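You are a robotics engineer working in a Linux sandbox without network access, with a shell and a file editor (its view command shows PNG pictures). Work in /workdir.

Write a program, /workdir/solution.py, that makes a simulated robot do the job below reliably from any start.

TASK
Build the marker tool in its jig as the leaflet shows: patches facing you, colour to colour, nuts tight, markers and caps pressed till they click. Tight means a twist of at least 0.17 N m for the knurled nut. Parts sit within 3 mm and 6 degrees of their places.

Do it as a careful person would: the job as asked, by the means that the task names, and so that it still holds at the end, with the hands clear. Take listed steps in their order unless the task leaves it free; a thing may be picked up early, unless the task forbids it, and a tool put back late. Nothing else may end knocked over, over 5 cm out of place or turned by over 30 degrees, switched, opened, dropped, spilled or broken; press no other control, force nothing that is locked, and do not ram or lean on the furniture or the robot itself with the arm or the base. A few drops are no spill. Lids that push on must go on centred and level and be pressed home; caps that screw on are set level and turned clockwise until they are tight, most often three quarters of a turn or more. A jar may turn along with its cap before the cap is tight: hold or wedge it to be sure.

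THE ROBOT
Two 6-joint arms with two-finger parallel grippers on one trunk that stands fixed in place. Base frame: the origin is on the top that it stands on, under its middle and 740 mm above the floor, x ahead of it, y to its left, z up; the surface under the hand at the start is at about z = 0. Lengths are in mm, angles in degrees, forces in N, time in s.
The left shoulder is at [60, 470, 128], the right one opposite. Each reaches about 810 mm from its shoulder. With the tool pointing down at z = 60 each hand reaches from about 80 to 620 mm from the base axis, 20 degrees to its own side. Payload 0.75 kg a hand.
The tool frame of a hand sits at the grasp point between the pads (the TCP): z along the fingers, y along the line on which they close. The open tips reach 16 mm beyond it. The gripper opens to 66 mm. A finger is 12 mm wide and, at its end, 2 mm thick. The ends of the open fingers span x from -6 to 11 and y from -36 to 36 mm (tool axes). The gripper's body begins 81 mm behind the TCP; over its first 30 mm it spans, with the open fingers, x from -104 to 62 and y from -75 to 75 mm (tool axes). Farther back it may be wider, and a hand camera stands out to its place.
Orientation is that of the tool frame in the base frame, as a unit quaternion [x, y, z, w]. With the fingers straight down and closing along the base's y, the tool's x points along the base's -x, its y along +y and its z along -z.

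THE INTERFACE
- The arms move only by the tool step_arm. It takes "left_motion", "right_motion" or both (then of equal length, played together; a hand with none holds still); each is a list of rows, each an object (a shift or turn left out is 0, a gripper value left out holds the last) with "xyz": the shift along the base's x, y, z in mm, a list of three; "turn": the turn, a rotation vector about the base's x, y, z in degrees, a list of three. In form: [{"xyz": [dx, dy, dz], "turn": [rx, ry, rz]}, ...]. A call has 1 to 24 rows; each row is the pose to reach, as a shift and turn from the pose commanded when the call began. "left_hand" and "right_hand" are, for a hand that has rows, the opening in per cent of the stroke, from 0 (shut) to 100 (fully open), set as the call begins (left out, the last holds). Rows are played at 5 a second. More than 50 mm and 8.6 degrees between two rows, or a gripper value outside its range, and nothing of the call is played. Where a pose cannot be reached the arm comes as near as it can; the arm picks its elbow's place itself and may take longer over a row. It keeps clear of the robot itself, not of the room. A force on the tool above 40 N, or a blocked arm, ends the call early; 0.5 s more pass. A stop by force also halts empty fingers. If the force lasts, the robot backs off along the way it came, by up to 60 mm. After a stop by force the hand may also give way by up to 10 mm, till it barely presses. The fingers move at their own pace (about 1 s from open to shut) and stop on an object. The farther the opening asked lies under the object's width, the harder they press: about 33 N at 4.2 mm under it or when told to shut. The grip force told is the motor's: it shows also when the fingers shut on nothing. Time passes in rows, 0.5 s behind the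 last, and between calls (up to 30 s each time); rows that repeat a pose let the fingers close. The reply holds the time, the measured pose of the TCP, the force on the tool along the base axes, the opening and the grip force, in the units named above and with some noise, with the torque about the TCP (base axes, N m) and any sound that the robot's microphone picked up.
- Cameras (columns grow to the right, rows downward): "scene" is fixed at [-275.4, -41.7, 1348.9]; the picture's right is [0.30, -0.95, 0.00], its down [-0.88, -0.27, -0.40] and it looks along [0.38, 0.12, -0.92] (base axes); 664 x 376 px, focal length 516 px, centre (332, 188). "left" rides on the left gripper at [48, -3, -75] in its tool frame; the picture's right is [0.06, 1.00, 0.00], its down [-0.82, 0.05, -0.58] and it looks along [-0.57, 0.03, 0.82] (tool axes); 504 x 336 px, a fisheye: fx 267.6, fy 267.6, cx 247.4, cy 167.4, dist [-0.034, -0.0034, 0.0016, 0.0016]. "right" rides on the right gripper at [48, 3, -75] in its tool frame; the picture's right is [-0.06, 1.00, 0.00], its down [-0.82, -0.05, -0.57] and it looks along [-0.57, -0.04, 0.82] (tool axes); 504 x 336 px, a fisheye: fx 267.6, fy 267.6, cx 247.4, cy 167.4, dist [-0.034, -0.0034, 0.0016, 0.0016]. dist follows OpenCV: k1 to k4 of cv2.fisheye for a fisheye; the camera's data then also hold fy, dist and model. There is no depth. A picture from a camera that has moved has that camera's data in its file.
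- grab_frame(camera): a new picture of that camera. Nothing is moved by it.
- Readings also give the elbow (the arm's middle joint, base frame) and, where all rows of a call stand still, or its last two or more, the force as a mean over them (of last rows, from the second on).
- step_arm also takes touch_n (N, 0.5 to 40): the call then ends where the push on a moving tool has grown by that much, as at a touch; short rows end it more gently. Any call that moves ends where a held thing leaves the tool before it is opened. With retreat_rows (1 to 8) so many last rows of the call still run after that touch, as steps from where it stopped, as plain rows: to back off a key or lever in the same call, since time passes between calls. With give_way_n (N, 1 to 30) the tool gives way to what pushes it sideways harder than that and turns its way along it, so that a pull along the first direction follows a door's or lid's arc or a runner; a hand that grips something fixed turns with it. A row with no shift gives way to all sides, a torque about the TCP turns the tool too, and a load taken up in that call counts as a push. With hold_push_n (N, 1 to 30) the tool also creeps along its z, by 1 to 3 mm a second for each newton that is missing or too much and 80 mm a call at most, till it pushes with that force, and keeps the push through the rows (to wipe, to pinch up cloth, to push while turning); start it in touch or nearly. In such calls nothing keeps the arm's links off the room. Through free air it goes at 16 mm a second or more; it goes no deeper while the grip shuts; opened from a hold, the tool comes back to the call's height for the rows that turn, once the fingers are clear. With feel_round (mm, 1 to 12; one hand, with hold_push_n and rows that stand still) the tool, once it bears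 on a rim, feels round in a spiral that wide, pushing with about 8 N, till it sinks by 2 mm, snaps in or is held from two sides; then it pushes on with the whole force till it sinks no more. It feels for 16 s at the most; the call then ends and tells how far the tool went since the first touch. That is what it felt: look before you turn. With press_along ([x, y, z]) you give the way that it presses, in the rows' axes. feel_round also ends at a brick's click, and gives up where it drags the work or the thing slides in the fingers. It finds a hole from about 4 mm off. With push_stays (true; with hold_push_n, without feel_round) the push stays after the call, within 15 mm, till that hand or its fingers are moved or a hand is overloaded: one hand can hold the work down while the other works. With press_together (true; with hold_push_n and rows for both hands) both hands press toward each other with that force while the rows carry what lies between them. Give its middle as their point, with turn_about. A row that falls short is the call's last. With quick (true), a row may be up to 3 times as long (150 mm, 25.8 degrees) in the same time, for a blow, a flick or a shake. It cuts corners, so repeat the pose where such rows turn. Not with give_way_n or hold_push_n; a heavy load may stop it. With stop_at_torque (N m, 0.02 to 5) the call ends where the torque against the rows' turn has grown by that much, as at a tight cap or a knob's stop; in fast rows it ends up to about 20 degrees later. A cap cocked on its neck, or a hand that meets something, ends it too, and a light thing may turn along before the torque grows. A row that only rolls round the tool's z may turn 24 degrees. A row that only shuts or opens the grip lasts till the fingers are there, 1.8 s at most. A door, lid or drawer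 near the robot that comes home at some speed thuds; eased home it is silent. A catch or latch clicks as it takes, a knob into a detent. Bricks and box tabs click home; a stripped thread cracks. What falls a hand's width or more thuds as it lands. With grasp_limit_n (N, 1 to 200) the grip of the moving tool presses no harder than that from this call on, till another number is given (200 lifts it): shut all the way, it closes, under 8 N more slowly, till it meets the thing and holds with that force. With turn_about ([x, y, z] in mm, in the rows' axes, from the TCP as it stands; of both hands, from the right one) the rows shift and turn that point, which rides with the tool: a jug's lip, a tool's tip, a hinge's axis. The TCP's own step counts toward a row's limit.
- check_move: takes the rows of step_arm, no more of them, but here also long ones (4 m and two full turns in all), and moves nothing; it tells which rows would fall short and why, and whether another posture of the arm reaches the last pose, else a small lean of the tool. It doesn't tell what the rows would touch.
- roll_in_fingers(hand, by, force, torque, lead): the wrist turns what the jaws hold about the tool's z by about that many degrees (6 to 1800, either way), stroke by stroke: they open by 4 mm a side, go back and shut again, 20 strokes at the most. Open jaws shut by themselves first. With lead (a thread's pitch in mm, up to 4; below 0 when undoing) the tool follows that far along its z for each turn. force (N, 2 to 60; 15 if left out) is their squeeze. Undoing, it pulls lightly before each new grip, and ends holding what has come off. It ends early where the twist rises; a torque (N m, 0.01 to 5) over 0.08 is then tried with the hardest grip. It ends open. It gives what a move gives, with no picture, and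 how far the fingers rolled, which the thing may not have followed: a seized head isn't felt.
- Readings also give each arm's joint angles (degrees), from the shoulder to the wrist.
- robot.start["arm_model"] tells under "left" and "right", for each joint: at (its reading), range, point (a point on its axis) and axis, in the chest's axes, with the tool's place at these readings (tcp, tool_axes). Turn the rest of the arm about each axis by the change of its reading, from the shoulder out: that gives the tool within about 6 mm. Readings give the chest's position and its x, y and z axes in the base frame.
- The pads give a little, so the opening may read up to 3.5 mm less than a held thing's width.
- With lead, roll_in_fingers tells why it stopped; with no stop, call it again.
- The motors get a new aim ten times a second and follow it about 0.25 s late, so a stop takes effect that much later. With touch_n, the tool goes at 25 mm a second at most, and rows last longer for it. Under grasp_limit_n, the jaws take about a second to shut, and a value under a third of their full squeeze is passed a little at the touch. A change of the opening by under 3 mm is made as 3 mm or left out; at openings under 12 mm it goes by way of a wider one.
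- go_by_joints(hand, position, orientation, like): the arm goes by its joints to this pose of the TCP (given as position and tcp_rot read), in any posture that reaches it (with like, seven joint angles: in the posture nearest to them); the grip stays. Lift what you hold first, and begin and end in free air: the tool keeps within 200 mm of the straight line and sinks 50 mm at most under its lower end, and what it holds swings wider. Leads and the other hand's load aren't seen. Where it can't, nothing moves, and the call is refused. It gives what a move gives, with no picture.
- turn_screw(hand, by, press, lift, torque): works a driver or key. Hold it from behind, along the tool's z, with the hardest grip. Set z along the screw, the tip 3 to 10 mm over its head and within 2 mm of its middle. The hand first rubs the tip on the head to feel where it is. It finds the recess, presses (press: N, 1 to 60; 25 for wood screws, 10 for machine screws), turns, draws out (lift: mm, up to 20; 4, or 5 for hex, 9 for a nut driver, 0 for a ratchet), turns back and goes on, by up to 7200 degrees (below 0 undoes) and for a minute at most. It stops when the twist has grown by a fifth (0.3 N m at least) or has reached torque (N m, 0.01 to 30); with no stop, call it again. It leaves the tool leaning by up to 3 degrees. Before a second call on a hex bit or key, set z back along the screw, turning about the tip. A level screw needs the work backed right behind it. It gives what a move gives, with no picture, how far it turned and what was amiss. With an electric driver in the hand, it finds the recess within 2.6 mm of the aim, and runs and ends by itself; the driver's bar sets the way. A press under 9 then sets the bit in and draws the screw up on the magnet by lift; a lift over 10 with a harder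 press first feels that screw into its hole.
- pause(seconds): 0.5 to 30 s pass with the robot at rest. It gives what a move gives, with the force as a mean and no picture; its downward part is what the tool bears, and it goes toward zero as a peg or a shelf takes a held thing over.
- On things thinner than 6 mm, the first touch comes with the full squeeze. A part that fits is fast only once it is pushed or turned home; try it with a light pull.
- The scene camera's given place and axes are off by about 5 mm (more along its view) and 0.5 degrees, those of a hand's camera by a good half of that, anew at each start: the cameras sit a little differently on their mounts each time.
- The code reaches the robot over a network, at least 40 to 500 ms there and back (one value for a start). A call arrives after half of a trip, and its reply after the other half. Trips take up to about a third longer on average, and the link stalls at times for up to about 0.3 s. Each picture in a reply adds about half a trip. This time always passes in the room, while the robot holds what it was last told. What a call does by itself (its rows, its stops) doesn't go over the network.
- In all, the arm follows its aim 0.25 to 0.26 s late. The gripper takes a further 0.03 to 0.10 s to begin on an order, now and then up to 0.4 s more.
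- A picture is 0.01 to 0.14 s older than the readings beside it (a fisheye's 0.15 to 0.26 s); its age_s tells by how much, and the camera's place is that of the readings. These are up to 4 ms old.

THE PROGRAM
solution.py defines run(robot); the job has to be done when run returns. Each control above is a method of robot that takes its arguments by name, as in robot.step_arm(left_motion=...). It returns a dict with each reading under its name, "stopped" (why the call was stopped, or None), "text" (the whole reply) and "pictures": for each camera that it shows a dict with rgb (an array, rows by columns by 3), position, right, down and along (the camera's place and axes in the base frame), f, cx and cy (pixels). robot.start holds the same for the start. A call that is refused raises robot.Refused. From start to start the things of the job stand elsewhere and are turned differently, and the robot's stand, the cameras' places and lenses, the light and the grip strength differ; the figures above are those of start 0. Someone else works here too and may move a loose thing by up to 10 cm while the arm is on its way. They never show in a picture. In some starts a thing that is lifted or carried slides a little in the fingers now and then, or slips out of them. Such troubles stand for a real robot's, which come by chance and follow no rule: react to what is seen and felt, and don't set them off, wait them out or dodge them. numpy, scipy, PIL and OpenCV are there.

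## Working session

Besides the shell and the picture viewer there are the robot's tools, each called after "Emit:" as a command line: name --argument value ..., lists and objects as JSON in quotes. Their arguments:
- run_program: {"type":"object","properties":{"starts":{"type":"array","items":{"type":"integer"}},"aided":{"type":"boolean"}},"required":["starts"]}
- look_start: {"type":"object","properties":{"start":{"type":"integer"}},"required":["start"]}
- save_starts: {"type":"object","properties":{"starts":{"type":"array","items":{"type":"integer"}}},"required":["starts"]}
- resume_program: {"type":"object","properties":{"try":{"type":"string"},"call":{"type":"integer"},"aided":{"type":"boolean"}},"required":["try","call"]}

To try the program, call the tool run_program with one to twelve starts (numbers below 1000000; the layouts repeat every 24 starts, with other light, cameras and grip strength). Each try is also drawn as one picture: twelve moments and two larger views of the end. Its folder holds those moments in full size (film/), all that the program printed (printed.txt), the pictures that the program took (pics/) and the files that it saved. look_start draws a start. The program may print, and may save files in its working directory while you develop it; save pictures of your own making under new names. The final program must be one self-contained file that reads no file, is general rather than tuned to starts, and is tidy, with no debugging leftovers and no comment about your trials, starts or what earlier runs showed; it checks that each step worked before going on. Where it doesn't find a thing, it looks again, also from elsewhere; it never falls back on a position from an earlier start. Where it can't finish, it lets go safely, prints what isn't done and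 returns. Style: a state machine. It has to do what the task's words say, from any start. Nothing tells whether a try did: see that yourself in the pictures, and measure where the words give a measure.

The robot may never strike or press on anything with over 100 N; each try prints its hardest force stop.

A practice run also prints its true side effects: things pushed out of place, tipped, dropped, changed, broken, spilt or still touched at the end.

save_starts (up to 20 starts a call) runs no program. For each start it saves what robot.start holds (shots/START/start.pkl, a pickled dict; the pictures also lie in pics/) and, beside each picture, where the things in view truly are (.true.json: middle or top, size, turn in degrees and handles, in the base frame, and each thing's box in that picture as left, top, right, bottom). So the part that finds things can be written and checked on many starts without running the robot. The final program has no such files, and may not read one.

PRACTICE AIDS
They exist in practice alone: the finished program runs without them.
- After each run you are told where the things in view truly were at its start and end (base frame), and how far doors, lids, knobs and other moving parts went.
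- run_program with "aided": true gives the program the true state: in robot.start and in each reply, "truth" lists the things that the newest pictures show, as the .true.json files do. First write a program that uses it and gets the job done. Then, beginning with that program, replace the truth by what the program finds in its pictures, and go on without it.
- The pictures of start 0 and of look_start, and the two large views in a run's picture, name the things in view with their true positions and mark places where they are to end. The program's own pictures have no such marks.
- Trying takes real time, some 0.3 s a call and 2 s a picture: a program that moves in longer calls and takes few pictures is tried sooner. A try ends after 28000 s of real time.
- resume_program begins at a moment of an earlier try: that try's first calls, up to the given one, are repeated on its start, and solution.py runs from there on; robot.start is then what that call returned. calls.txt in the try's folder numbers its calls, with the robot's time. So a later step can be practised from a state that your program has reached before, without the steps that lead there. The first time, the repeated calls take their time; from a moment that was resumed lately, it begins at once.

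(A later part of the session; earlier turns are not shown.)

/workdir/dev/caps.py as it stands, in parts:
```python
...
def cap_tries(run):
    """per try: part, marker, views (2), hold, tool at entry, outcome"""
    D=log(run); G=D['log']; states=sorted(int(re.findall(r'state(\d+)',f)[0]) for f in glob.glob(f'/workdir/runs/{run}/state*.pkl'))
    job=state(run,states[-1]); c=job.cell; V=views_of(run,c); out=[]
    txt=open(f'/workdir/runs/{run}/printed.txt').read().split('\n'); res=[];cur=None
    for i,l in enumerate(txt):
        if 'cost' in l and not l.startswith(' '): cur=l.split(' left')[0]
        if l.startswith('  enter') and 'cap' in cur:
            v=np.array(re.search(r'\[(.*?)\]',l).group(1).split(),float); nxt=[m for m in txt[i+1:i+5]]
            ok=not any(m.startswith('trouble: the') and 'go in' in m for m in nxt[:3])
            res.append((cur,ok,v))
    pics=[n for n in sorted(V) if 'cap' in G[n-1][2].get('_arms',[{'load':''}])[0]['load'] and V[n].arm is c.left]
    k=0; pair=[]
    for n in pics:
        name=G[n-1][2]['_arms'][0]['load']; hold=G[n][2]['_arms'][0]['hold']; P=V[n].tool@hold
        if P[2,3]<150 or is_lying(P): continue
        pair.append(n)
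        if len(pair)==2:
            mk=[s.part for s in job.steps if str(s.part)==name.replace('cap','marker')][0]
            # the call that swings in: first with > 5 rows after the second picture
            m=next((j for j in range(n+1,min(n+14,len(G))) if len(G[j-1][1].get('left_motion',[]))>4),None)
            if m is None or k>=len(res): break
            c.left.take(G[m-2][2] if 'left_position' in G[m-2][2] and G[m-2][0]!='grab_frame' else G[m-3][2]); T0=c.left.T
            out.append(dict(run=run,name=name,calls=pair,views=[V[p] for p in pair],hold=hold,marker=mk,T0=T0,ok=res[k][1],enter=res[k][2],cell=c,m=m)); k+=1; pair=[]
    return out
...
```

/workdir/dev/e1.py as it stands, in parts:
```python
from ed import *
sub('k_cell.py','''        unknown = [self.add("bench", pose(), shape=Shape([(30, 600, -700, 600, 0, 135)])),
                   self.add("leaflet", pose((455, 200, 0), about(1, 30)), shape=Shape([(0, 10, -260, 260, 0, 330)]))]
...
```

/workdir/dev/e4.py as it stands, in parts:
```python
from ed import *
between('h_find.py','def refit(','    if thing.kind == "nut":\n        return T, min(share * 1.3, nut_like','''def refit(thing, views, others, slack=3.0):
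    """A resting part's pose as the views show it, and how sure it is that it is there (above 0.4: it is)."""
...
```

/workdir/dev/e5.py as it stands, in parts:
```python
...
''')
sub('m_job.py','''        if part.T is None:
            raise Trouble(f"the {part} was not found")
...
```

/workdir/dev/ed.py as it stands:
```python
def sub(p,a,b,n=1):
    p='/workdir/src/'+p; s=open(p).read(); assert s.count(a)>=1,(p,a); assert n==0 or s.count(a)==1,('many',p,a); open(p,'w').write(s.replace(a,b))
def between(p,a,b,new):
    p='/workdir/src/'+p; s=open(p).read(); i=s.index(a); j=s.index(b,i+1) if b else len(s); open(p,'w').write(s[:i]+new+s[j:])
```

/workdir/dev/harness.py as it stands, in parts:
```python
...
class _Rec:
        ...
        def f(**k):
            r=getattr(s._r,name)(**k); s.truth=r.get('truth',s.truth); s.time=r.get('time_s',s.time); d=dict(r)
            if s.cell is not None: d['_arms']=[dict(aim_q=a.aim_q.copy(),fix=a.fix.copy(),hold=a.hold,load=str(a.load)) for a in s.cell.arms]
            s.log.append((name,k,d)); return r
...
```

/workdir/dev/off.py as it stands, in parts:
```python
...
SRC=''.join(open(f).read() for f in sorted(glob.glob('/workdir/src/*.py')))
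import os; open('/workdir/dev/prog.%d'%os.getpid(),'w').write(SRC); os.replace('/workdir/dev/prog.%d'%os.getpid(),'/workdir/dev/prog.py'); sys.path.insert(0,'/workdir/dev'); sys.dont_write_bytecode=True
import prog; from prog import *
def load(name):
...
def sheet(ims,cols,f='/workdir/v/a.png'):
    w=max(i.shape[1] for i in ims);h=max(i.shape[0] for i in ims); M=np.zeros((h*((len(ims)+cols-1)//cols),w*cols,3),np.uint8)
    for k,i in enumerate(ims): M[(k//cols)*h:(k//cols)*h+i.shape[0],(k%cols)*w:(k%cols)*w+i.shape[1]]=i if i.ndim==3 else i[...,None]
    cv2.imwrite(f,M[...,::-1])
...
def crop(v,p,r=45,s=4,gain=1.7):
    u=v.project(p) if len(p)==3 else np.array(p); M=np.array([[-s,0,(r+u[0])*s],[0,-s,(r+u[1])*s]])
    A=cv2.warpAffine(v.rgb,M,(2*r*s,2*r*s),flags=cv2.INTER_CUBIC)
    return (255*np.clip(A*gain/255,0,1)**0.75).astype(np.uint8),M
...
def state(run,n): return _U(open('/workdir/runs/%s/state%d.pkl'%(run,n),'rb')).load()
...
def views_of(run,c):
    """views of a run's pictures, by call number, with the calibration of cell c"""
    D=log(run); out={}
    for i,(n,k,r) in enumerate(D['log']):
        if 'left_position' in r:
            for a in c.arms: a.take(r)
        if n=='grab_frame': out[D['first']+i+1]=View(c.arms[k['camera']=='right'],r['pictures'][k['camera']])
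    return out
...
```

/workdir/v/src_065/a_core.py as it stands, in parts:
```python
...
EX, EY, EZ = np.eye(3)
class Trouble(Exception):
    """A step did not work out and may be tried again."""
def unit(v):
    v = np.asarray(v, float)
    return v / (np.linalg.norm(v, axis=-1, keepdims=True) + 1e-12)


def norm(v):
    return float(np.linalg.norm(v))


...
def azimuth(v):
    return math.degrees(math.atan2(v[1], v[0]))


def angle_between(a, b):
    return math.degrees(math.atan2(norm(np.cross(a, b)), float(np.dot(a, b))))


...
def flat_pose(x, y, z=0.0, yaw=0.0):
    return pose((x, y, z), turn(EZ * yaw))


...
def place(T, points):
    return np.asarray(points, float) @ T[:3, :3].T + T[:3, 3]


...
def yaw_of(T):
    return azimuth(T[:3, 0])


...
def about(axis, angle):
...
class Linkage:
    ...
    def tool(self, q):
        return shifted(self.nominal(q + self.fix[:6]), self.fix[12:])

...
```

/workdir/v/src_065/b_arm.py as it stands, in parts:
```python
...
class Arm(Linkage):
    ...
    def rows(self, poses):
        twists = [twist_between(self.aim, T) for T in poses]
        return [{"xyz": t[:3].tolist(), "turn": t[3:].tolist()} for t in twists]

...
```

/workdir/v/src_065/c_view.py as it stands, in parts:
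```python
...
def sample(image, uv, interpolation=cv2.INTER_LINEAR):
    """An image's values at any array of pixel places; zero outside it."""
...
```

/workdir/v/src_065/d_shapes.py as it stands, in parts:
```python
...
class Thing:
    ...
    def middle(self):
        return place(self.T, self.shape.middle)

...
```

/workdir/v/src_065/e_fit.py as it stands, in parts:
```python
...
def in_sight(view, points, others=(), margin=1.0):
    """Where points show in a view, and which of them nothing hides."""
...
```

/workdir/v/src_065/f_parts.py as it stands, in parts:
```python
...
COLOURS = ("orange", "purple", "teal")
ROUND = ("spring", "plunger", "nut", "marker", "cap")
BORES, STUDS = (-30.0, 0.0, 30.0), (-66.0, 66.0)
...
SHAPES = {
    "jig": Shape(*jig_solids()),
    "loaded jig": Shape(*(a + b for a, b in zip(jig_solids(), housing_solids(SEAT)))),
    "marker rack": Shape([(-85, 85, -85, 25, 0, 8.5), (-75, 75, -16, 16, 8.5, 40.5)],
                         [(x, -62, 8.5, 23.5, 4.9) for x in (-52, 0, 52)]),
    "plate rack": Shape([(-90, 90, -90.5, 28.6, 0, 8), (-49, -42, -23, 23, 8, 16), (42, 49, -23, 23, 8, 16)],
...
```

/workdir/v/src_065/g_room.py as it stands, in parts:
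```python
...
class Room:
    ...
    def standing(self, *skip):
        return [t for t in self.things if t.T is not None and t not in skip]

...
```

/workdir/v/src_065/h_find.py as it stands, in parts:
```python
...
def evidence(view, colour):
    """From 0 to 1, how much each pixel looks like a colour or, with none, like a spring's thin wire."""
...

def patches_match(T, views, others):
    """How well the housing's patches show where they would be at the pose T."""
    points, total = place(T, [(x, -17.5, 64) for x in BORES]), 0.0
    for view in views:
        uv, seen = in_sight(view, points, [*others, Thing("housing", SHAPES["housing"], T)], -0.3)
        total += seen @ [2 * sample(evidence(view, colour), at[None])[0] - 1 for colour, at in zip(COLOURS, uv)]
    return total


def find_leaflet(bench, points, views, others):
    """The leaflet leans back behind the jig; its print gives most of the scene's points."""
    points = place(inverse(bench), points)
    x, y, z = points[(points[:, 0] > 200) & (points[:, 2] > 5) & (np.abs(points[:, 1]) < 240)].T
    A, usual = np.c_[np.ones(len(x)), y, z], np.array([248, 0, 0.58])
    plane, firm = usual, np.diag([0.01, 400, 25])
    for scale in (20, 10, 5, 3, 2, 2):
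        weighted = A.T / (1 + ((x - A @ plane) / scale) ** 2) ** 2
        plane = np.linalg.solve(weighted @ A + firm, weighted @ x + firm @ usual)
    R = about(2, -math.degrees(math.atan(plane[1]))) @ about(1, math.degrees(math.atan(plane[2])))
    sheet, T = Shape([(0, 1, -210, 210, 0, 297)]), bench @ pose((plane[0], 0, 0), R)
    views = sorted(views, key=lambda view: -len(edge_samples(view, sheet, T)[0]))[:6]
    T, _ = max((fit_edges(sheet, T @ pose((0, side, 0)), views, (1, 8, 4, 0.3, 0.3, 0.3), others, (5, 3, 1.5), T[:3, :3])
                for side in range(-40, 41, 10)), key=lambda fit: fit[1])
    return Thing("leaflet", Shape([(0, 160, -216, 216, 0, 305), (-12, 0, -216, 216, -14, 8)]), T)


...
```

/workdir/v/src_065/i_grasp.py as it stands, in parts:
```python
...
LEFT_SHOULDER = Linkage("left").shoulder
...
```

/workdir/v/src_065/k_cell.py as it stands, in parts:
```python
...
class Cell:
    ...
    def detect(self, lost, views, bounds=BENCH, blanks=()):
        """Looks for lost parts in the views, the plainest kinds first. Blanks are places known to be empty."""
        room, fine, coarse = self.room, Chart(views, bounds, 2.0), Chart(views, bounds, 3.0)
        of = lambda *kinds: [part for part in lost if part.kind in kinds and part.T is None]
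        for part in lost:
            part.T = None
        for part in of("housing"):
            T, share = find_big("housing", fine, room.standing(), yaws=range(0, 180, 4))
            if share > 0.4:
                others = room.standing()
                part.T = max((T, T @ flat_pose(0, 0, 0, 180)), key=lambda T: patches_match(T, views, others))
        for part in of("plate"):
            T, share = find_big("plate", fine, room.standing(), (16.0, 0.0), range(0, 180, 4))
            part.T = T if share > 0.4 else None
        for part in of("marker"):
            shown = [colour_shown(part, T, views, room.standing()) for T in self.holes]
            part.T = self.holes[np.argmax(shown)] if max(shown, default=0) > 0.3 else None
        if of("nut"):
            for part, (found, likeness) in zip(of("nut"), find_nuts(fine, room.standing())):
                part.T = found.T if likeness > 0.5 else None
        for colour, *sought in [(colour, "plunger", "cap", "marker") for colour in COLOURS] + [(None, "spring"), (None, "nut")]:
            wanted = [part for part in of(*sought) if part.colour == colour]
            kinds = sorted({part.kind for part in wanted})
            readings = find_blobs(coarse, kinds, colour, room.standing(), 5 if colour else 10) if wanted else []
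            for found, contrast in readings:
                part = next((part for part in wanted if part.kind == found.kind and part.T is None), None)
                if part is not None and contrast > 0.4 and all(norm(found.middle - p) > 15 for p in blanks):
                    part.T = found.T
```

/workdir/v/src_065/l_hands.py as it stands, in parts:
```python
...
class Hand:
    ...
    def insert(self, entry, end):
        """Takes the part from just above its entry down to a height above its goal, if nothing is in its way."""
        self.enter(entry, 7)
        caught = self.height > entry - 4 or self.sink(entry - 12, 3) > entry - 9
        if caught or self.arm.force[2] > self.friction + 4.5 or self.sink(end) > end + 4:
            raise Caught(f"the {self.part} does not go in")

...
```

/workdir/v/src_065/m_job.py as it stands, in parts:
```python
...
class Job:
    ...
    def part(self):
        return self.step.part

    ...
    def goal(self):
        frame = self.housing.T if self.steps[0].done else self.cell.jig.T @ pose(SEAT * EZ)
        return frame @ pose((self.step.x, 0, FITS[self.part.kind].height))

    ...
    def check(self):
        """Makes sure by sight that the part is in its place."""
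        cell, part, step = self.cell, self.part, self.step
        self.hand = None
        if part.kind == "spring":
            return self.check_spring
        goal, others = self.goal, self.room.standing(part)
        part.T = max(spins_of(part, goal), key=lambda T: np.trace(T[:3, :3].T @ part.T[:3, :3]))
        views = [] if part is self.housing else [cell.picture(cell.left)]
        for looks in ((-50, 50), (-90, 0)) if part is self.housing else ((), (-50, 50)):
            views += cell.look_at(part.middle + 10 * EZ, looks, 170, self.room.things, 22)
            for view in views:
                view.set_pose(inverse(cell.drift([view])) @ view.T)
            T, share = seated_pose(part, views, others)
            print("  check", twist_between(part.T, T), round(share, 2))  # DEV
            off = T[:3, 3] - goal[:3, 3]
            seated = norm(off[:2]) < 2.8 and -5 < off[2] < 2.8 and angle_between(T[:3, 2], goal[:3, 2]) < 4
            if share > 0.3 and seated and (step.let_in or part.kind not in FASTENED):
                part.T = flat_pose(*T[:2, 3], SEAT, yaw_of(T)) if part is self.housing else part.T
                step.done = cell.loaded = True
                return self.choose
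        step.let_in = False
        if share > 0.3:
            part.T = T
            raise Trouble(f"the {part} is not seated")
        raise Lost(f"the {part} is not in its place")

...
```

View /workdir/runs/065_start226/film.png

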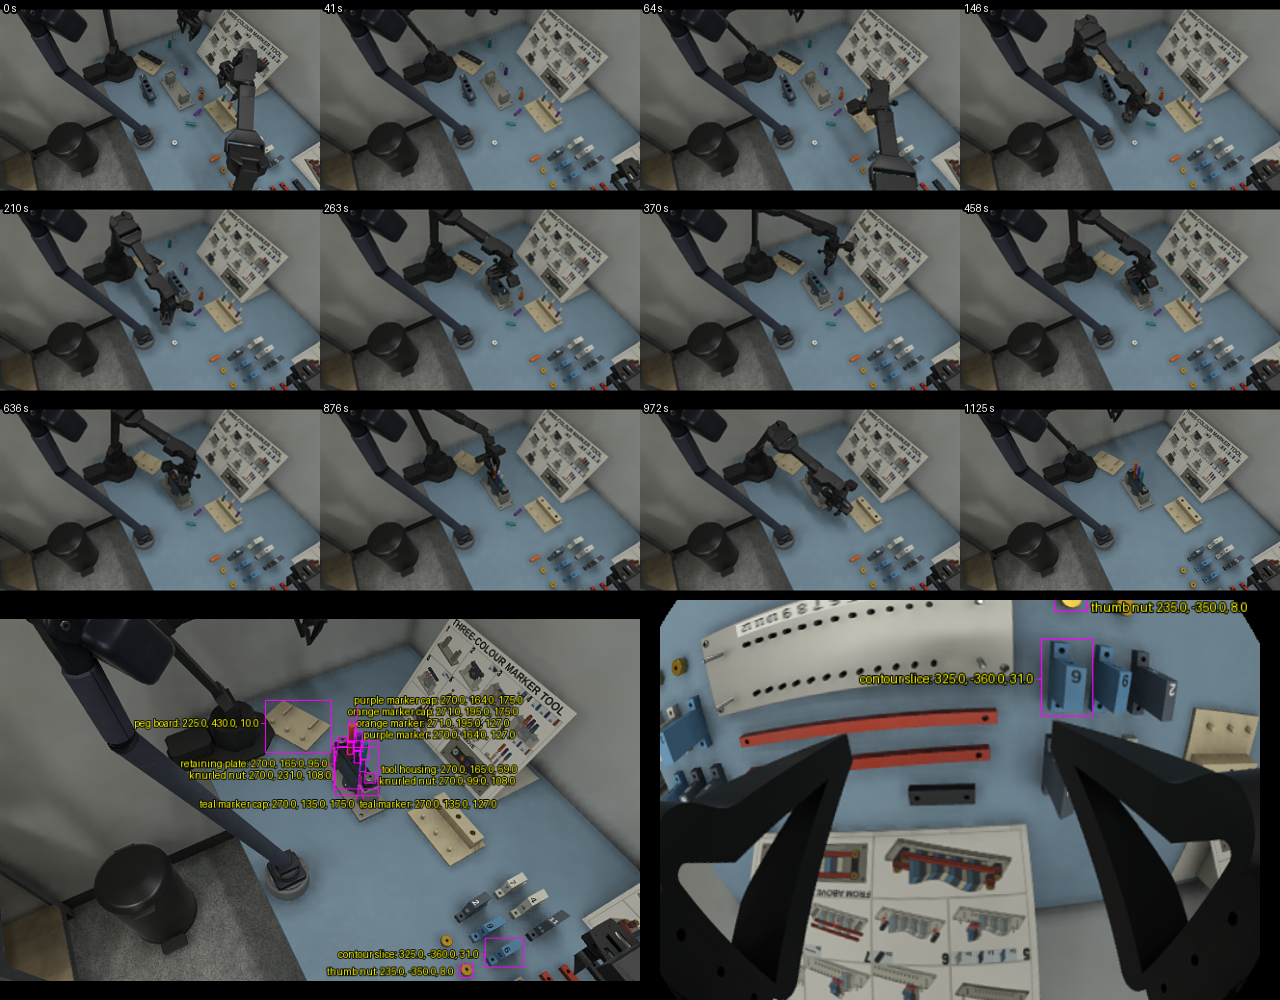

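```bash
cd /workdir; cat > /tmp/p1.py <<'E'
import sys; sys.path.insert(0,'/workdir/dev')
from off import *
import re
for run in sorted(glob.glob('/workdir/runs/06[1245]*')):
    run=run.split('/')[-1]
    first=min(int(f.split('state')[-1][:-4]) for f in glob.glob(f'/workdir/runs/{run}/state*.pkl'))
    J=state(run,first); c=J.cell; H=J.housing
    if H.T is None: print(run,'none'); continue
    others=[t for t in c.room.standing(H) if t.kind not in ROUND+('plate',)]
    out=[]
    for T in (H.T,H.T@flat_pose(0,0,0,180)):
        pts=place(T,[(x,-17.5,64) for x in BORES]); rows=[]
        for v in c.views:
            uv,seen=in_sight(v,pts,[*others,Thing('housing',SHAPES['housing'],T)],-0.3)
            if seen.any(): rows.append((round(float(unit(v.eye-pts[1])@-T[:3,1]),2),np.array([sample(evidence(v,col),at[None])[0] if s else -1 for col,at,s in zip(COLOURS,uv,seen)])))
        out.append((patches_match(T,c.views,others),len(rows),rows))
    print(run,H.middle.round(),round(yaw_of(H.T)),[(round(float(a),1),b) for a,b,_ in out],flush=True)
    if '226' in run:
        for o in out: print(*o[2],sep='\n'); print()
        ims=[]
        for v in c.views:
            if norm(v.eye-H.middle)<450 and in_sight(v,H.middle[None])[1][0]: ims.append(crop(v,H.middle,r=60,s=2)[0])
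        sheet(ims,5)
E
timeout 500 python3 /tmp/p1.py
```

```text
061_start206 [143. 167.  50.] -83 [(-5.0, 2), (-15.0, 6)]
061_start208 [364. 220.  49.] 179 [(10.9, 7), (-11.0, 5)]
062_start192 [369. 181.  49.] -38 [(15.1, 7), (-14.0, 5)]
062_start196 [110. 227.  50.] 86 [(7.0, 8), (0.0, 0)]
062_start212 [329. 145.  49.] -2 [(12.1, 7), (-13.0, 6)]
062_start215 [324. 186.  49.] 97 [(-3.5, 4), (-17.0, 8)]
064_start216 [370. 180.  49.] -39 [(13.7, 7), (-14.0, 5)]
064_start217 [346. 178.  50.] 102 [(1.1, 4), (-20.0, 8)]
064_start218 [401. 156.  49.] 169 [(13.6, 6), (-15.0, 7)]
064_start219 [400. 245.  50.] 67 [(-3.6, 3), (-26.0, 10)]
064_start225 [299. 197.  51.] -170 [(14.1, 7), (-8.0, 3)]
064_start228 [337. 108.  49.] -86 [(9.0, 7), (-9.0, 4)]
064_start236 [328. 144.  49.] -2 [(11.5, 7), (-14.0, 7)]
064_start237 [308. 169.  49.] 122 [(4.1, 5), (-15.0, 7)]
065_start221 [ 50. 253.  50.] 60 [(9.0, 6), (0.0, 0)]
065_start223 [403. 155.  50.] -86 [(19.6, 10), (-5.0, 2)]
065_start224 [370.  95.  49.] -21 [(11.6, 6), (-14.0, 5)]
065_start226 [134. 221.  49.] -95 [(0.0, 0), (-0.5, 8)]


(0.08, array([0.  , 0.  , 0.47], dtype=float32))
(0.11, array([0.  , 0.32, 0.67], dtype=float32))
(0.11, array([0.  , 0.32, 0.63], dtype=float32))
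(0.09, array([0.  , 0.21, 0.86], dtype=float32))
(0.71, array([1., 1., 1.], dtype=float32))
(0.06, array([0.  , 0.  , 0.28], dtype=float32))
(0.46, array([ 1., -1., -1.]))
(0.41, array([1., 1., 1.], dtype=float32))

065_start227 [402. 177.  48.] 168 [(13.2, 6), (-21.0, 8)]
065_start229 [139. 211.  49.] -98 [(0.0, 0), (-20.0, 8)]
065_start231 [358. 180.  49.] 143 [(12.3, 5), (-16.0, 6)]
065_start233 [438. 217.  50.] -120 [(21.1, 11), (-6.0, 2)]
065_start234 [312. 219.  50.] -126 [(11.4, 7), (-7.0, 3)]
065_start235 [373. 206.  49.] -38 [(16.7, 8), (-14.0, 5)]
065_start238 [373. 212.  50.] -88 [(5.9, 9), (-8.0, 3)]
065_start241 [345. 179.  50.] 102 [(1.8, 4), (-21.0, 9)]
```

```bash
cd /workdir; python3 - <<'E'
import sys; sys.path.insert(0,'dev')
from ed import *
between('h_find.py','def patches_match(','def find_leaflet(','''def patches_lead(T, views, others):
    """Above 0 where the housing's patches show on the face that has them at the pose T, or its back shows plain."""
    lead = 0.0
    for sign, turned in ((1, T), (-1, T @ flat_pose(0, 0, 0, 180))):
        points = place(turned, [(x, -17.5, 64) for x in BORES])
        for view in views:
            uv, seen = in_sight(view, points, [*others, Thing("housing", SHAPES["housing"], T)], -0.3)
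            shown = [2 * sample(evidence(view, colour), at[None])[0] - 1 for colour, at in zip(COLOURS, uv)]
            lead += sign * max(unit(points[1] - view.eye) @ turned[:3, 1] - 0.2, 0) * (seen @ shown)
    return lead


''')
sub('k_cell.py','''                others = room.standing()
                part.T = max((T, T @ flat_pose(0, 0, 0, 180)), key=lambda T: patches_match(T, views, others))
''','''                part.T = T if patches_lead(T, views, room.standing()) > 0 else T @ flat_pose(0, 0, 0, 180)
''')
sub('m_job.py','''            off = T[:3, 3] - goal[:3, 3]
            seated''','''            if part is self.housing and share > 0.3 and patches_lead(T, views, others) < 0:
                part.T = T @ flat_pose(0, 0, 0, 180)
                raise Trouble("the housing has its patches to the back")
            off = T[:3, 3] - goal[:3, 3]
            seated''')
E
cat > /tmp/p2.py <<'E'
import sys; sys.path.insert(0,'/workdir/dev')
from off import *
import re
for run in sorted(glob.glob('/workdir/runs/06[1245]*'))[int(sys.argv[1])::2]:
    run=run.split('/')[-1]
    ns=sorted(int(f.split('state')[-1][:-4]) for f in glob.glob(f'/workdir/runs/{run}/state*.pkl'))
    J=state(run,ns[0]); c=J.cell; H=J.housing
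    others=[t for t in c.room.standing(H) if t.kind not in ROUND+('plate',)]
    a=patches_lead(H.T,c.views,others)
    for n in ns:
        K=state(run,n)
        if K.steps[0].done: break
    V=views_of(run,K.cell); vs=[V[k] for k in V if n-6<k<=n]
    print(run,'survey %.1f'%a,'check %.1f'%patches_lead(K.housing.T,vs,K.cell.room.standing(K.housing)),len(vs),flush=True)
E
(timeout 550 python3 /tmp/p2.py 0 & timeout 550 python3 /tmp/p2.py 1; wait) | sort
```

```text
061_start206 survey 1.1 check 0.9 2
061_start208 survey 8.9 check 0.9 2
062_start192 survey 9.4 check 0.4 2
062_start196 survey 1.9 check 0.4 2
062_start212 survey 10.7 check 0.4 2
062_start215 survey 3.4 check 0.4 2
064_start216 survey 8.8 check 0.4 2
064_start217 survey 4.1 check 0.9 2
064_start218 survey 9.8 check 0.9 2
064_start219 survey 5.5 check 0.9 2
064_start225 survey 7.2 check 0.4 2
064_start228 survey 4.0 check 0.4 2
064_start236 survey 11.4 check 0.5 2
064_start237 survey 5.1 check 0.4 2
065_start221 survey 4.0 check 0.4 2
065_start223 survey 6.6 check 0.9 2
065_start224 survey 9.9 check 0.9 2
065_start226 survey -2.4 check -0.9 2
065_start227 survey 13.4 check 0.9 2
065_start229 survey 1.9 check 0.9 2
065_start231 survey 8.1 check 0.4 2
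065_start233 survey 7.2 check 0.9 2
065_start234 survey 4.7 check 0.4 2
065_start235 survey 9.3 check 0.9 2
065_start238 survey 4.8 check 0.4 2
065_start241 survey 4.0 check 0.9 2
```

```bash
cd /workdir; awk '/teal cap/ && /cost/ {p=1} p' runs/065_start238/printed.txt | grep -vE "^  (pick|hold|sink|inspect)" | head -120 | cut -c1-110; cat dev/aligns.py
```

```text
teal cap left aside cost 24.3 lean 90 22.2 35.2
  grip 14.4 [0.03 0.11 0.59 0.58 0.29 0.15]
[96 t=201] teal cap
housing left  cost 3.5 lean 0 54 54
  grip 33.4 [-0.28  0.65 -0.58 -0.14 -0.16  0.29]
  drift [ 0.84  0.01 -0.08] 0.88
  anchor [ 0.   -0.01  0.  ] 0.88
  anchor goal [ 0.83  0.01 -0.08] 3.11
  drift [ 0.47 -1.56 -0.96] 0.67
  anchor [ 0.48 -0.16 -0.2 ] 0.71
  anchor goal [ 0.29 -2.05 -1.16] 3.14
  aligned [-0.44 -0.06  0.16] [-0.27  0.68  0.15]
  enter 3 [-1.15 -1.03  5.49 -0.07  0.96 -0.04] [-2.3  6.7  5. ]
  drift [ 0.71 -0.27 -0.14] 0.83
  drift [-0.31  1.24  0.4 ] 0.68
  check [ 0.59 -0.31 -0.68  0.03 -0.54  0.11] 0.68
[126 t=247] housing
trouble: the spring is not where it was thought to be
[130 t=258] spring
  found spring [245. 550.  15.]
[139 t=276] spring
spring left  cost 6.3 lean 12 40.4 40.4
  grip 19.5 [ 0.51  0.58 -0.17 -0.29 -0.32 -0.26]
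  drift [ 0.5  -0.4  -0.57] 0.69
  anchor [-0.18 -0.59 -0.24] 0.7
  anchor goal [-0.37  0.18 -0.79] 4.57
  drift [ 0.49 -0.58 -0.82] 0.69
  anchor [-0.25 -0.53 -0.04] 0.69
  anchor goal [-0.43  0.13 -0.88] 4.57
  aligned [-0.14 -0.3   0.96] [ 0.64  0.04 -0.06]
  enter 8.5 [-0.94  0.79  9.11  2.09  0.5  -0.42] [-1.   3.1  1.7]
  glints True
[167 t=325] spring
spring left  cost 4.9 lean 0 40.4 40.4
  grip 19.4 [-0.58  0.53 -0.86 -0.02 -0.18 -0.03]
  drift [ 0.65 -1.11 -0.76] 0.73
  anchor [-0.21 -0.5  -0.17] 0.68
  anchor goal [-0.12 -0.44 -0.92] 4.37
  drift [ 0.65 -0.87 -0.72] 0.74
  anchor [-0.24 -0.48 -0.12] 0.68
  anchor goal [-0.12 -0.19 -0.84] 4.42
  aligned [-0.34  0.09  0.41] [ 0.49  0.13 -0.14]
  enter 8.5 [-0.96 -0.08 12.83  0.85  0.56  0.  ] [-2.9  3.2  7.4]
trouble: the spring does not go in
[199 t=377] spring
spring left  cost 4.9 lean 0 40.4 40.4
  grip 18.9 [ 0.15 -0.35 -0.9  -0.18  0.03 -0.45]
  drift [ 0.72 -0.42 -0.7 ] 0.72
  anchor [-0.27 -0.45 -0.11] 0.67
  anchor goal [-0.03  0.26 -0.8 ] 4.65
  drift [ 0.58 -0.26 -0.53] 0.73
  anchor [-0.2  -0.48 -0.08] 0.67
  anchor goal [-0.19  0.35 -0.61] 4.84
  aligned [-0.32 -0.26 -0.57] [ 0.38  0.65 -0.07]
  enter 8.5 [-0.25 -0.16  7.83  1.32  1.16 -0.09] [-3.2  5.2  0.6]
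  glints True
[232 t=424] spring
spring left  cost 4.6 lean 0 40.4 40.4
  grip 19.5 [-0.95 -1.23  0.1   0.19 -0.21  0.14]
  drift [ 0.74 -0.45 -0.41] 0.77
  anchor [-0.49 -0.39 -0.51] 0.68
  anchor goal [-0.08  0.37 -0.93] 2.97
  drift [ 0.63 -0.35 -0.37] 0.76
  anchor [-0.48 -0.4  -0.52] 0.69
  anchor goal [-0.11  0.51 -0.9 ] 4.05
  aligned [ 0.02  0.05 -0.07] [ 0.63  0.47 -0.01]
  enter 8.5 [ 1.08 -0.56 16.83  0.46  0.35  0.23] [-3.9  8.6 10.5]
trouble: the spring does not go in
[263 t=477] spring
spring left  cost 4.6 lean 0 40.4 40.4
  grip 18.9 [ 0.05  0.23 -1.24 -0.01 -0.03 -0.12]
  drift [ 0.42 -0.22 -0.61] 0.77
  anchor [-0.42 -0.43 -0.48] 0.68
  anchor goal [-0.43  0.52 -1.12] 4.5
  drift [ 0.49 -0.27 -0.57] 0.78
  anchor [-0.46 -0.42 -0.38] 0.71
  anchor goal [-0.33  0.48 -0.98] 4.57
  aligned [ 0.05  0.22 -0.37] [0.65 0.12 0.15]
  enter 8.5 [ 1.32 -0.8  16.63  0.31 -0.17  0.15] [-3.1  8.1 12.7]
trouble: the spring does not go in
[295 t=528] spring
spring left  cost 4.6 lean 0 40.4 40.4
  grip 18.9 [ 0.85 -0.21  0.15 -0.07  0.22 -0.  ]
  drift [ 0.58 -0.27 -0.66] 0.76
  anchor [-0.4  -0.44 -0.44] 0.66
  anchor goal [-0.35  1.46 -1.13] 4.36
  drift [ 0.67 -0.4  -0.53] 0.77
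  anchor [-0.46 -0.44 -0.43] 0.68
  anchor goal [-0.25  1.38 -1.  ] 4.36
  aligned [ 0.05 -0.92  0.41] [ 0.1   0.24 -0.14]
  enter 8.5 [ 0.21 -0.38  9.36  1.05  0.46 -0.24] [-1.3  1.8  3.5]
  glints True
[335 t=586] spring
teal plunger left  cost 4.6 lean 0 38 38
  grip 16.6 [ 0.63  0.45 -0.86 -0.02  0.04  0.2 ]
  drift [ 0.76 -0.38 -0.49] 0.86
  anchor [-0.41 -0.33 -0.19] 0.77
  anchor goal [-0.08  0.24 -0.68] 4.38
  drift [ 0.83 -0.4  -0.5 ] 0.81
  anchor [-0.44 -0.31 -0.46] 0.71
  anchor goal [-0.06  0.23 -0.97] 4.38
  aligned [-0.15  0.09 -0.93] [0.59 0.29 0.25]
  enter 26.5 [ 0.23 -0.12 27.72  0.98  0.59  0.23] [-2.4  2.4 -0.6]
  drift [ 0.54 -0.58 -0.65] 0.73
  check [-0.22  0.97 -1.07 -0.18 -0.26  0.  ] 0.63
[358 t=622] teal plunger
purple plunger left  cost 4.6 lean 0 38 38
  grip 16.6 [ 0.17 -0.81  0.87  0.11  0.23  0.17]
  drift [ 0.69 -0.27 -0.69] 0.79
  anchor [-0.34 -0.37 -0.25] 0.74
  anchor goal [ 0.12  0.34 -0.94] 4.29
  drift [ 0.65 -0.09 -0.61] 0.78
  anchor [-0.26 -0.33 -0.22] 0.74
  anchor goal [ 0.09  0.43 -0.83] 4.41
  aligned [-0.23  0.33 -0.09] [ 0.38  0.55 -0.25]
  enter 26.5 [-0.65 -0.27 26.87  0.98  1.07 -0.13] [-3.   3.8 -0.8]
  drift [ 0.53 -0.13 -0.5 ] 0.73
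  check [-0.84  0.61 -1.13 -0.06 -0.46 -0.  ] 0.65
[382 t=659] purple plunger
orange plunger left  cost 5.5 lean 12 38 38
import sys; sys.path.insert(0,'/workdir/dev')
from off import *
import re,os,copy
prog.Job2=prog.Job
def tries(run):
    D=log(run); G=D['log']; txt=open(f'/workdir/runs/{run}/printed.txt').read().split('\n'); V=None; out=[]
    marks=[(i,int(m.group(1))) for i,l in enumerate(txt) for m in [re.match(r'\[(\d+) t',l)] if m]
    for (i,n),(j,n2) in zip(marks,marks[1:]+[(len(txt),len(G))]):
        L=txt[i:j]; head=[l for l in L if ' cost ' in l and not l.startswith(' ')]
        if not head or 'aside' in head[0] or not any(l.startswith('  anchor') for l in L): continue
        name=head[0].split(' left')[0]; job=state(run,n); c=job.cell
        if V is None: V=views_of(run,c)
        held=[k for k in sorted(V) if n<k<=n2 and G[k-1][2]['_arms'][0]['load']!='None' and V[k].arm.side=='left']
        job.step=[s for s in job.steps if str(s.part)==name and not s.done][0]; P=job.part
        hi=0; cur=[]
        for a,l in enumerate(L):
            if l.startswith('  hold'): hi+=1
            if l.startswith('  anchor goal') and hi<=len(held):
                cur.append((held[hi-1],np.array(re.search(r'\[(.*?)\]',l).group(1).split(),float),float(L[a-1].split()[-1])))
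            if l.startswith('  enter') and len(cur)>=2:
                ks=[x[0] for x in cur[-2:]]; nxt=next((m for m in L[a+1:] if m.startswith(('trouble','  check','  glints','  nut'))),'')
                sinks=[]
                for m in L[a:]:
                    if m.startswith(('trouble','  check','  glints','  nut')): break
                    if m.startswith(('  enter','  sink')): sinks.append(np.array(re.search(r'\[(.*?)\]',m).group(1).split(),float)[:3])
                out.append(dict(run=run,name=name,kind=P.kind,calls=ks,views=[V[k] for k in ks],holds=[G[k][2]['_arms'][0]['hold'] for k in ks],part=P,anchor=job.anchor,goal=job.goal,jig=c.jig,
                    things=[t for t in job.room.standing(P)],aim=cur[-1][1],shares=[x[2] for x in cur[-2:]],ok=not nxt.startswith('trouble'),sinks=sinks)); cur=[]
    for t in out:
        for v in t['views']: v.cache.clear(); v.arm.cell=None
    return out
def scene(t,k):
    P=Thing(t['part'].kind,t['part'].shape,t['views'][k].tool@t['holds'][k],t['part'].colour); return t['things']+[P]
if __name__=='__main__':
    for run in sys.argv[1:]:
        T=tries(run); pickle.dump(T,open(f'/workdir/runs/{run}/aligns.pkl','wb')); print(run,len(T),sum(t['ok'] for t in T))
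def all_tries(): return [t for f in sorted(glob.glob('/workdir/runs/*/aligns.pkl')) for t in pickle.load(open(f,'rb'))]
```

```bash
cd /workdir; (python3 dev/aligns.py $(cd runs; ls -d 064* 065* | awk 'NR%2==0') & python3 dev/aligns.py $(cd runs; ls -d 064* 065* | awk 'NR%2==1'); wait) 2>&1 | sort; ls runs/*/aligns.pkl
```

```text
064_start216 18 16
064_start217 35 12
064_start218 23 16
064_start219 21 17
064_start225 29 16
064_start228 22 16
064_start236 4 3
064_start237 23 16
065_start221 17 16
065_start223 22 16
065_start224 33 17
065_start226 17 16
065_start227 28 16
065_start229 29 16
065_start231 23 16
065_start233 20 16
065_start234 17 16
065_start235 40 16
065_start238 42 16
065_start241 20 16
runs/058_start140/aligns.pkl
runs/058_start143/aligns.pkl
runs/059_start164/aligns.pkl
runs/059_start167/aligns.pkl
runs/060_start148/aligns.pkl
runs/060_start188/aligns.pkl
runs/061_start206/aligns.pkl
runs/061_start208/aligns.pkl
runs/062_start192/aligns.pkl
runs/062_start196/aligns.pkl
runs/062_start212/aligns.pkl
runs/062_start215/aligns.pkl
runs/064_start216/aligns.pkl
runs/064_start217/aligns.pkl
runs/064_start218/aligns.pkl
runs/064_start219/aligns.pkl
runs/064_start225/aligns.pkl
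runs/064_start228/aligns.pkl
runs/064_start236/aligns.pkl
runs/064_start237/aligns.pkl
runs/065_start221/aligns.pkl
runs/065_start223/aligns.pkl
runs/065_start224/aligns.pkl
runs/065_start226/aligns.pkl
runs/065_start227/aligns.pkl
runs/065_start229/aligns.pkl
runs/065_start231/aligns.pkl
runs/065_start233/aligns.pkl
runs/065_start234/aligns.pkl
runs/065_start235/aligns.pkl
runs/065_start238/aligns.pkl
runs/065_start241/aligns.pkl
```

```bash
cd /workdir; cat > /tmp/c1.py <<'E'
import sys; sys.path.insert(0,'/workdir/dev')
from off import *
T=[t for f in sorted(glob.glob('/workdir/runs/06[45]*/aligns.pkl')) for t in pickle.load(open(f,'rb'))]
import collections
C=collections.Counter((t['kind'],t['ok']) for t in T); print(sorted(C.items()))
last=None
for t in T:
    if t['kind']!='cap' or t['run'][-3:] not in ('238','235','224','229','227'): continue
    v=t['views'][-1]; ax=about(2,azimuth(t['goal'][:3,3]-v.eye)); tool=v.tool
    if (t['run'],t['name'])!=last: print(t['run'],t['name'],'az %.0f'%azimuth(t['goal'][:3,3]-v.eye),'lean %.0f'%angle_between(tool[:3,2],-EZ),'elev %.0f'%np.degrees(np.arcsin(unit(v.eye-place(t['goal'],(0,0,25)))[2])),'radial %.0f'%azimuth(t['goal'][:3,3]-LEFT_SHOULDER)); last=(t['run'],t['name'])
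    print('   ',int(t['ok']),'aim',(t['aim']@ax)[:2],'shares',t['shares'],'enter',t['sinks'][0]@ax,t['calls'])
E
python3 /tmp/c1.py
```

```text
[(('cap', False), 98), (('cap', True), 54), (('housing', True), 22), (('marker', False), 23), (('marker', True), 56), (('nut', False), 2), (('nut', True), 38), (('plate', False), 16), (('plate', True), 19), (('plunger', True), 57), (('spring', False), 39), (('spring', True), 59)]
065_start224 teal cap az 46 lean 54 elev 25 radial -58
    0 aim [-0.04 -0.48] shares [0.49, 0.67] enter [ 1.35 -0.71 18.19] [807, 809]
    0 aim [-0.08 -0.52] shares [0.51, 0.66] enter [ 1.2  -1.63 18.3 ] [821, 823]
    1 aim [-1.03 -0.63] shares [0.51, 0.69] enter [-0.91 -0.44 11.85] [829, 831]
065_start224 purple cap az -106 lean 54 elev 26 radial -56
    0 aim [-0.18  0.18] shares [0.42, 0.58] enter [ 1.81  1.43 18.39] [887, 889]
    0 aim [-0.21 -0.03] shares [0.48, 0.58] enter [ 1.83  0.79 18.68] [896, 898]
    0 aim [-1.2   0.35] shares [0.47, 0.51] enter [ 2.25  0.97 18.54] [908, 910]
    0 aim [0.89 0.49] shares [0.45, 0.61] enter [ 1.81  1.02 18.38] [916, 918]
    0 aim [-0.58  0.84] shares [0.44, 0.58] enter [ 1.97  1.06 18.74] [949, 951]
    0 aim [ 0.32 -0.82] shares [0.49, 0.55] enter [ 2.55  1.2  18.51] [961, 963]
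    1 aim [-2.09  0.69] shares [0.48, 0.55] enter [ 0.48  1.44 13.26] [969, 972]
065_start224 orange cap az -121 lean 55 elev 25 radial -53
    0 aim [-0.11  0.35] shares [0.47, 0.61] enter [ 0.41  2.34 18.6 ] [1044, 1046]
    0 aim [0.01 0.86] shares [0.53, 0.57] enter [ 2.15  2.47 18.41] [1056, 1058]
    0 aim [-1.06 -0.09] shares [0.38, 0.66] enter [ 1.9   1.63 18.57] [1068, 1070]
    0 aim [ 0.94 -0.22] shares [0.54, 0.63] enter [ 2.71  1.81 18.26] [1081, 1083]
    0 aim [-0.52  0.49] shares [0.22, 0.61] enter [ 2.03  2.4  18.57] [1114, 1116]
    0 aim [0.44 0.1 ] shares [0.53, 0.61] enter [ 2.45  2.81 18.43] [1129, 1131]
    1 aim [-2.01 -0.53] shares [0.52, 0.69] enter [-0.18  1.15 12.34] [1139, 1141]
065_start227 teal cap az 48 lean 66 elev 17 radial -53
    0 aim [-0.03 -0.74] shares [0.42, 0.42] enter [ 0.87 -0.7  18.99] [702, 704]
    0 aim [-0.02 -0.61] shares [0.42, 0.55] enter [ 1.27 -1.24 19.26] [712, 715]
    1 aim [-1.02 -0.68] shares [0.45, 0.52] enter [-0.53  0.31 13.62] [724, 726]
065_start227 purple cap az -73 lean 55 elev 25 radial -50
    0 aim [-0.11  0.16] shares [0.59, 0.64] enter [ 0.58  0.86 19.14] [784, 786]
    0 aim [-0.1   0.07] shares [0.5, 0.63] enter [ 2.44  1.36 18.9 ] [801, 804]
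    0 aim [-1.09  0.01] shares [0.57, 0.62] enter [ 3.12  1.61 19.1 ] [810, 812]
    0 aim [0.92 0.05] shares [0.51, 0.67] enter [ 2.09  1.39 19.06] [827, 829]
    0 aim [-0.5   0.61] shares [0.57, 0.65] enter [ 2.74  1.88 19.19] [865, 867]
    1 aim [0.35 0.42] shares [0.56, 0.6] enter [ 1.03 -0.3  14.96] [875, 879]
065_start227 orange cap az -118 lean 55 elev 26 radial -47
    0 aim [0.05 0.48] shares [0.56, 0.58] enter [ 1.35  2.63 19.1 ] [915, 918]
    1 aim [0.01 0.11] shares [0.56, 0.67] enter [-0.37  0.78 14.03] [925, 927]
065_start229 teal cap az 44 lean 55 elev 24 radial -57
    1 aim [-0.15  2.38] shares [0.65, 0.65] enter [-0.26 -0.02 11.19] [857, 859]
065_start229 purple cap az -103 lean 54 elev 26 radial -55
    1 aim [ 0.03 -2.07] shares [0.51, 0.5] enter [-0.79  1.09 11.41] [893, 895]
065_start229 orange cap az -118 lean 55 elev 23 radial -52
    0 aim [ 0.03 -1.53] shares [0.52, 0.49] enter [ 2.72  1.12 19.95] [935, 937]
    0 aim [ 0.06 -1.76] shares [0.55, 0.46] enter [ 3.41  1.52 20.19] [944, 946]
    0 aim [-0.92 -1.5 ] shares [0.5, 0.46] enter [ 2.57  2.3  20.24] [954, 956]
    0 aim [ 1.09 -1.93] shares [0.52, 0.45] enter [ 2.11  1.4  20.13] [962, 964]
    0 aim [-0.39 -0.4 ] shares [0.54, 0.49] enter [ 2.86  2.13 20.37] [1005, 1007]
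    0 aim [ 0.4  -2.38] shares [0.53, 0.5] enter [ 2.67  1.69 20.25] [1014, 1016]
    0 aim [-1.84 -2.  ] shares [0.52, 0.51] enter [ 2.84  2.01 20.3 ] [1024, 1026]
    1 aim [ 1.97 -2.02] shares [0.51, 0.49] enter [-0.3   1.28 13.69] [1034, 1036]
065_start235 teal cap az 46 lean 55 elev 25 radial -53
    0 aim [-0.04 -0.32] shares [0.48, 0.65] enter [ 1.09 -1.53 18.47] [667, 669]
    0 aim [-0.04 -0.1 ] shares [0.45, 0.64] enter [ 1.79 -1.63 18.23] [679, 681]
    1 aim [-1.03  0.09] shares [0.48, 0.65] enter [-0.75 -0.61 13.08] [687, 690]
065_start235 purple cap az -106 lean 55 elev 26 radial -50
    0 aim [-0.07  1.86] shares [0.48, 0.63] enter [ 1.7   1.05 18.22] [722, 724]
    0 aim [-0.04  1.86] shares [0.45, 0.58] enter [ 2.31  2.35 18.21] [732, 734]
    0 aim [-1.17  1.72] shares [0.46, 0.54] enter [ 2.2   1.43 18.27] [742, 745]
    0 aim [0.99 1.44] shares [0.47, 0.61] enter [ 3.07  1.48 18.28] [753, 755]
    0 aim [-0.48  2.32] shares [0.46, 0.57] enter [ 1.52  0.54 18.25] [802, 805]
    0 aim [0.26 1.08] shares [0.46, 0.58] enter [ 2.08  1.82 18.28] [818, 821]
    0 aim [-1.97  1.89] shares [0.44, 0.62] enter [ 2.08  0.99 18.22] [828, 830]
    0 aim [1.88 1.77] shares [0.53, 0.63] enter [ 1.84  1.12 18.26] [838, 840]
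    0 aim [-0.77  1.15] shares [0.27, 0.61] enter [ 1.82  2.28 18.29] [873, 876]
    0 aim [0.54 2.97] shares [0.52, 0.62] enter [ 2.17  2.38 18.08] [883, 885]
    0 aim [-0.11  1.88] shares [0.43, 0.61] enter [ 2.39  1.45 18.26] [893, 895]
    0 aim [-0.17  2.  ] shares [0.49, 0.57] enter [ 2.02  2.74 18.06] [904, 906]
    0 aim [-1.14  2.  ] shares [0.36, 0.54] enter [ 1.63  1.65 17.89] [939, 941]
    0 aim [0.87 1.86] shares [0.22, 0.54] enter [ 1.64  1.91 18.07] [950, 952]
    1 aim [-0.46  3.52] shares [0.37, 0.55] enter [ 0.41  1.71 12.96] [960, 963]
065_start235 orange cap az -59 lean 55 elev 25 radial -46
    0 aim [0.06 0.45] shares [0.5, 0.59] enter [ 2.21  0.09 18.09] [1035, 1037]
    0 aim [0.06 0.56] shares [0.43, 0.59] enter [ 1.83 -2.67 18.01] [1048, 1050]
    0 aim [-0.95  0.53] shares [0.52, 0.6] enter [ 1.78  0.08 18.1 ] [1066, 1068]
    0 aim [ 1.08 -0.05] shares [0.52, 0.56] enter [ 1.65 -0.44 18.31] [1079, 1082]
    0 aim [-0.47  0.68] shares [0.54, 0.51] enter [ 1.73 -0.34 17.97] [1114, 1117]
    0 aim [ 0.49 -0.92] shares [0.56, 0.56] enter [ 1.5   1.09 18.05] [1124, 1127]
    1 aim [-1.86  0.62] shares [0.48, 0.55] enter [ 1.23  1.82 13.06] [1137, 1139]
065_start238 teal cap az 2 lean 55 elev 23 radial -64
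    0 aim [-0.08  1.31] shares [0.55, 0.65] enter [ 1.8  -2.17 18.98] [774, 776]
    0 aim [-0.06  1.13] shares [0.59, 0.67] enter [ 2.16 -1.49 18.97] [782, 784]
    0 aim [-1.12  1.34] shares [0.6, 0.68] enter [ 1.82 -2.2  18.9 ] [792, 794]
    0 aim [0.91 1.34] shares [0.54, 0.58] enter [ 1.34 -1.1  19.15] [804, 806]
    0 aim [-0.5  1.7] shares [0.57, 0.6] enter [ 1.96 -0.67 18.87] [836, 838]
    0 aim [0.34 0.36] shares [0.56, 0.68] enter [ 2.76 -1.55 19.27] [845, 847]
    0 aim [-2.07  0.92] shares [0.55, 0.6] enter [ 2.89 -1.93 19.14] [856, 858]
    0 aim [1.86 1.38] shares [0.56, 0.6] enter [ 1.53 -1.84 19.25] [867, 869]
    0 aim [-0.89  0.22] shares [0.52, 0.66] enter [ 1.85 -1.9  19.22] [901, 903]
    0 aim [0.63 1.99] shares [0.55, 0.61] enter [ 1.89 -1.57 19.11] [909, 911]
    0 aim [-0.12  0.96] shares [0.57, 0.62] enter [ 2.3  -1.82 19.12] [920, 922]
    0 aim [-0.12  0.84] shares [0.58, 0.65] enter [ 1.86 -0.37 19.11] [928, 930]
    0 aim [-1.1   0.74] shares [0.52, 0.56] enter [ 2.33 -0.   19.14] [963, 965]
    0 aim [0.95 0.56] shares [0.55, 0.61] enter [ 1.79 -1.45 19.21] [972, 974]
    0 aim [-0.57  1.66] shares [0.54, 0.61] enter [ 2.41 -1.7  19.09] [981, 983]
    0 aim [0.31 0.37] shares [0.58, 0.65] enter [ 2.22 -1.09 18.96] [990, 992]
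    1 aim [-1.97  0.93] shares [0.54, 0.66] enter [ 0.33 -1.27 12.5 ] [1023, 1025]
065_start238 purple cap az -162 lean 65 elev 15 radial -62
    0 aim [0.12 0.09] shares [0.53, 0.54] enter [ 1.65  2.53 18.9 ] [1087, 1089]
    0 aim [ 0.12 -0.25] shares [0.54, 0.52] enter [ 2.13  2.7  18.67] [1098, 1100]
    0 aim [-0.88 -0.38] shares [0.54, 0.5] enter [ 1.53  1.6  19.11] [1107, 1109]
    1 aim [ 1.12 -0.32] shares [0.53, 0.54] enter [-1.1   0.56 12.91] [1115, 1117]
065_start238 orange cap az -117 lean 55 elev 24 radial -59
    1 aim [-0.01 -0.46] shares [0.53, 0.53] enter [ 0.23  1.31 13.64] [1173, 1175]
```

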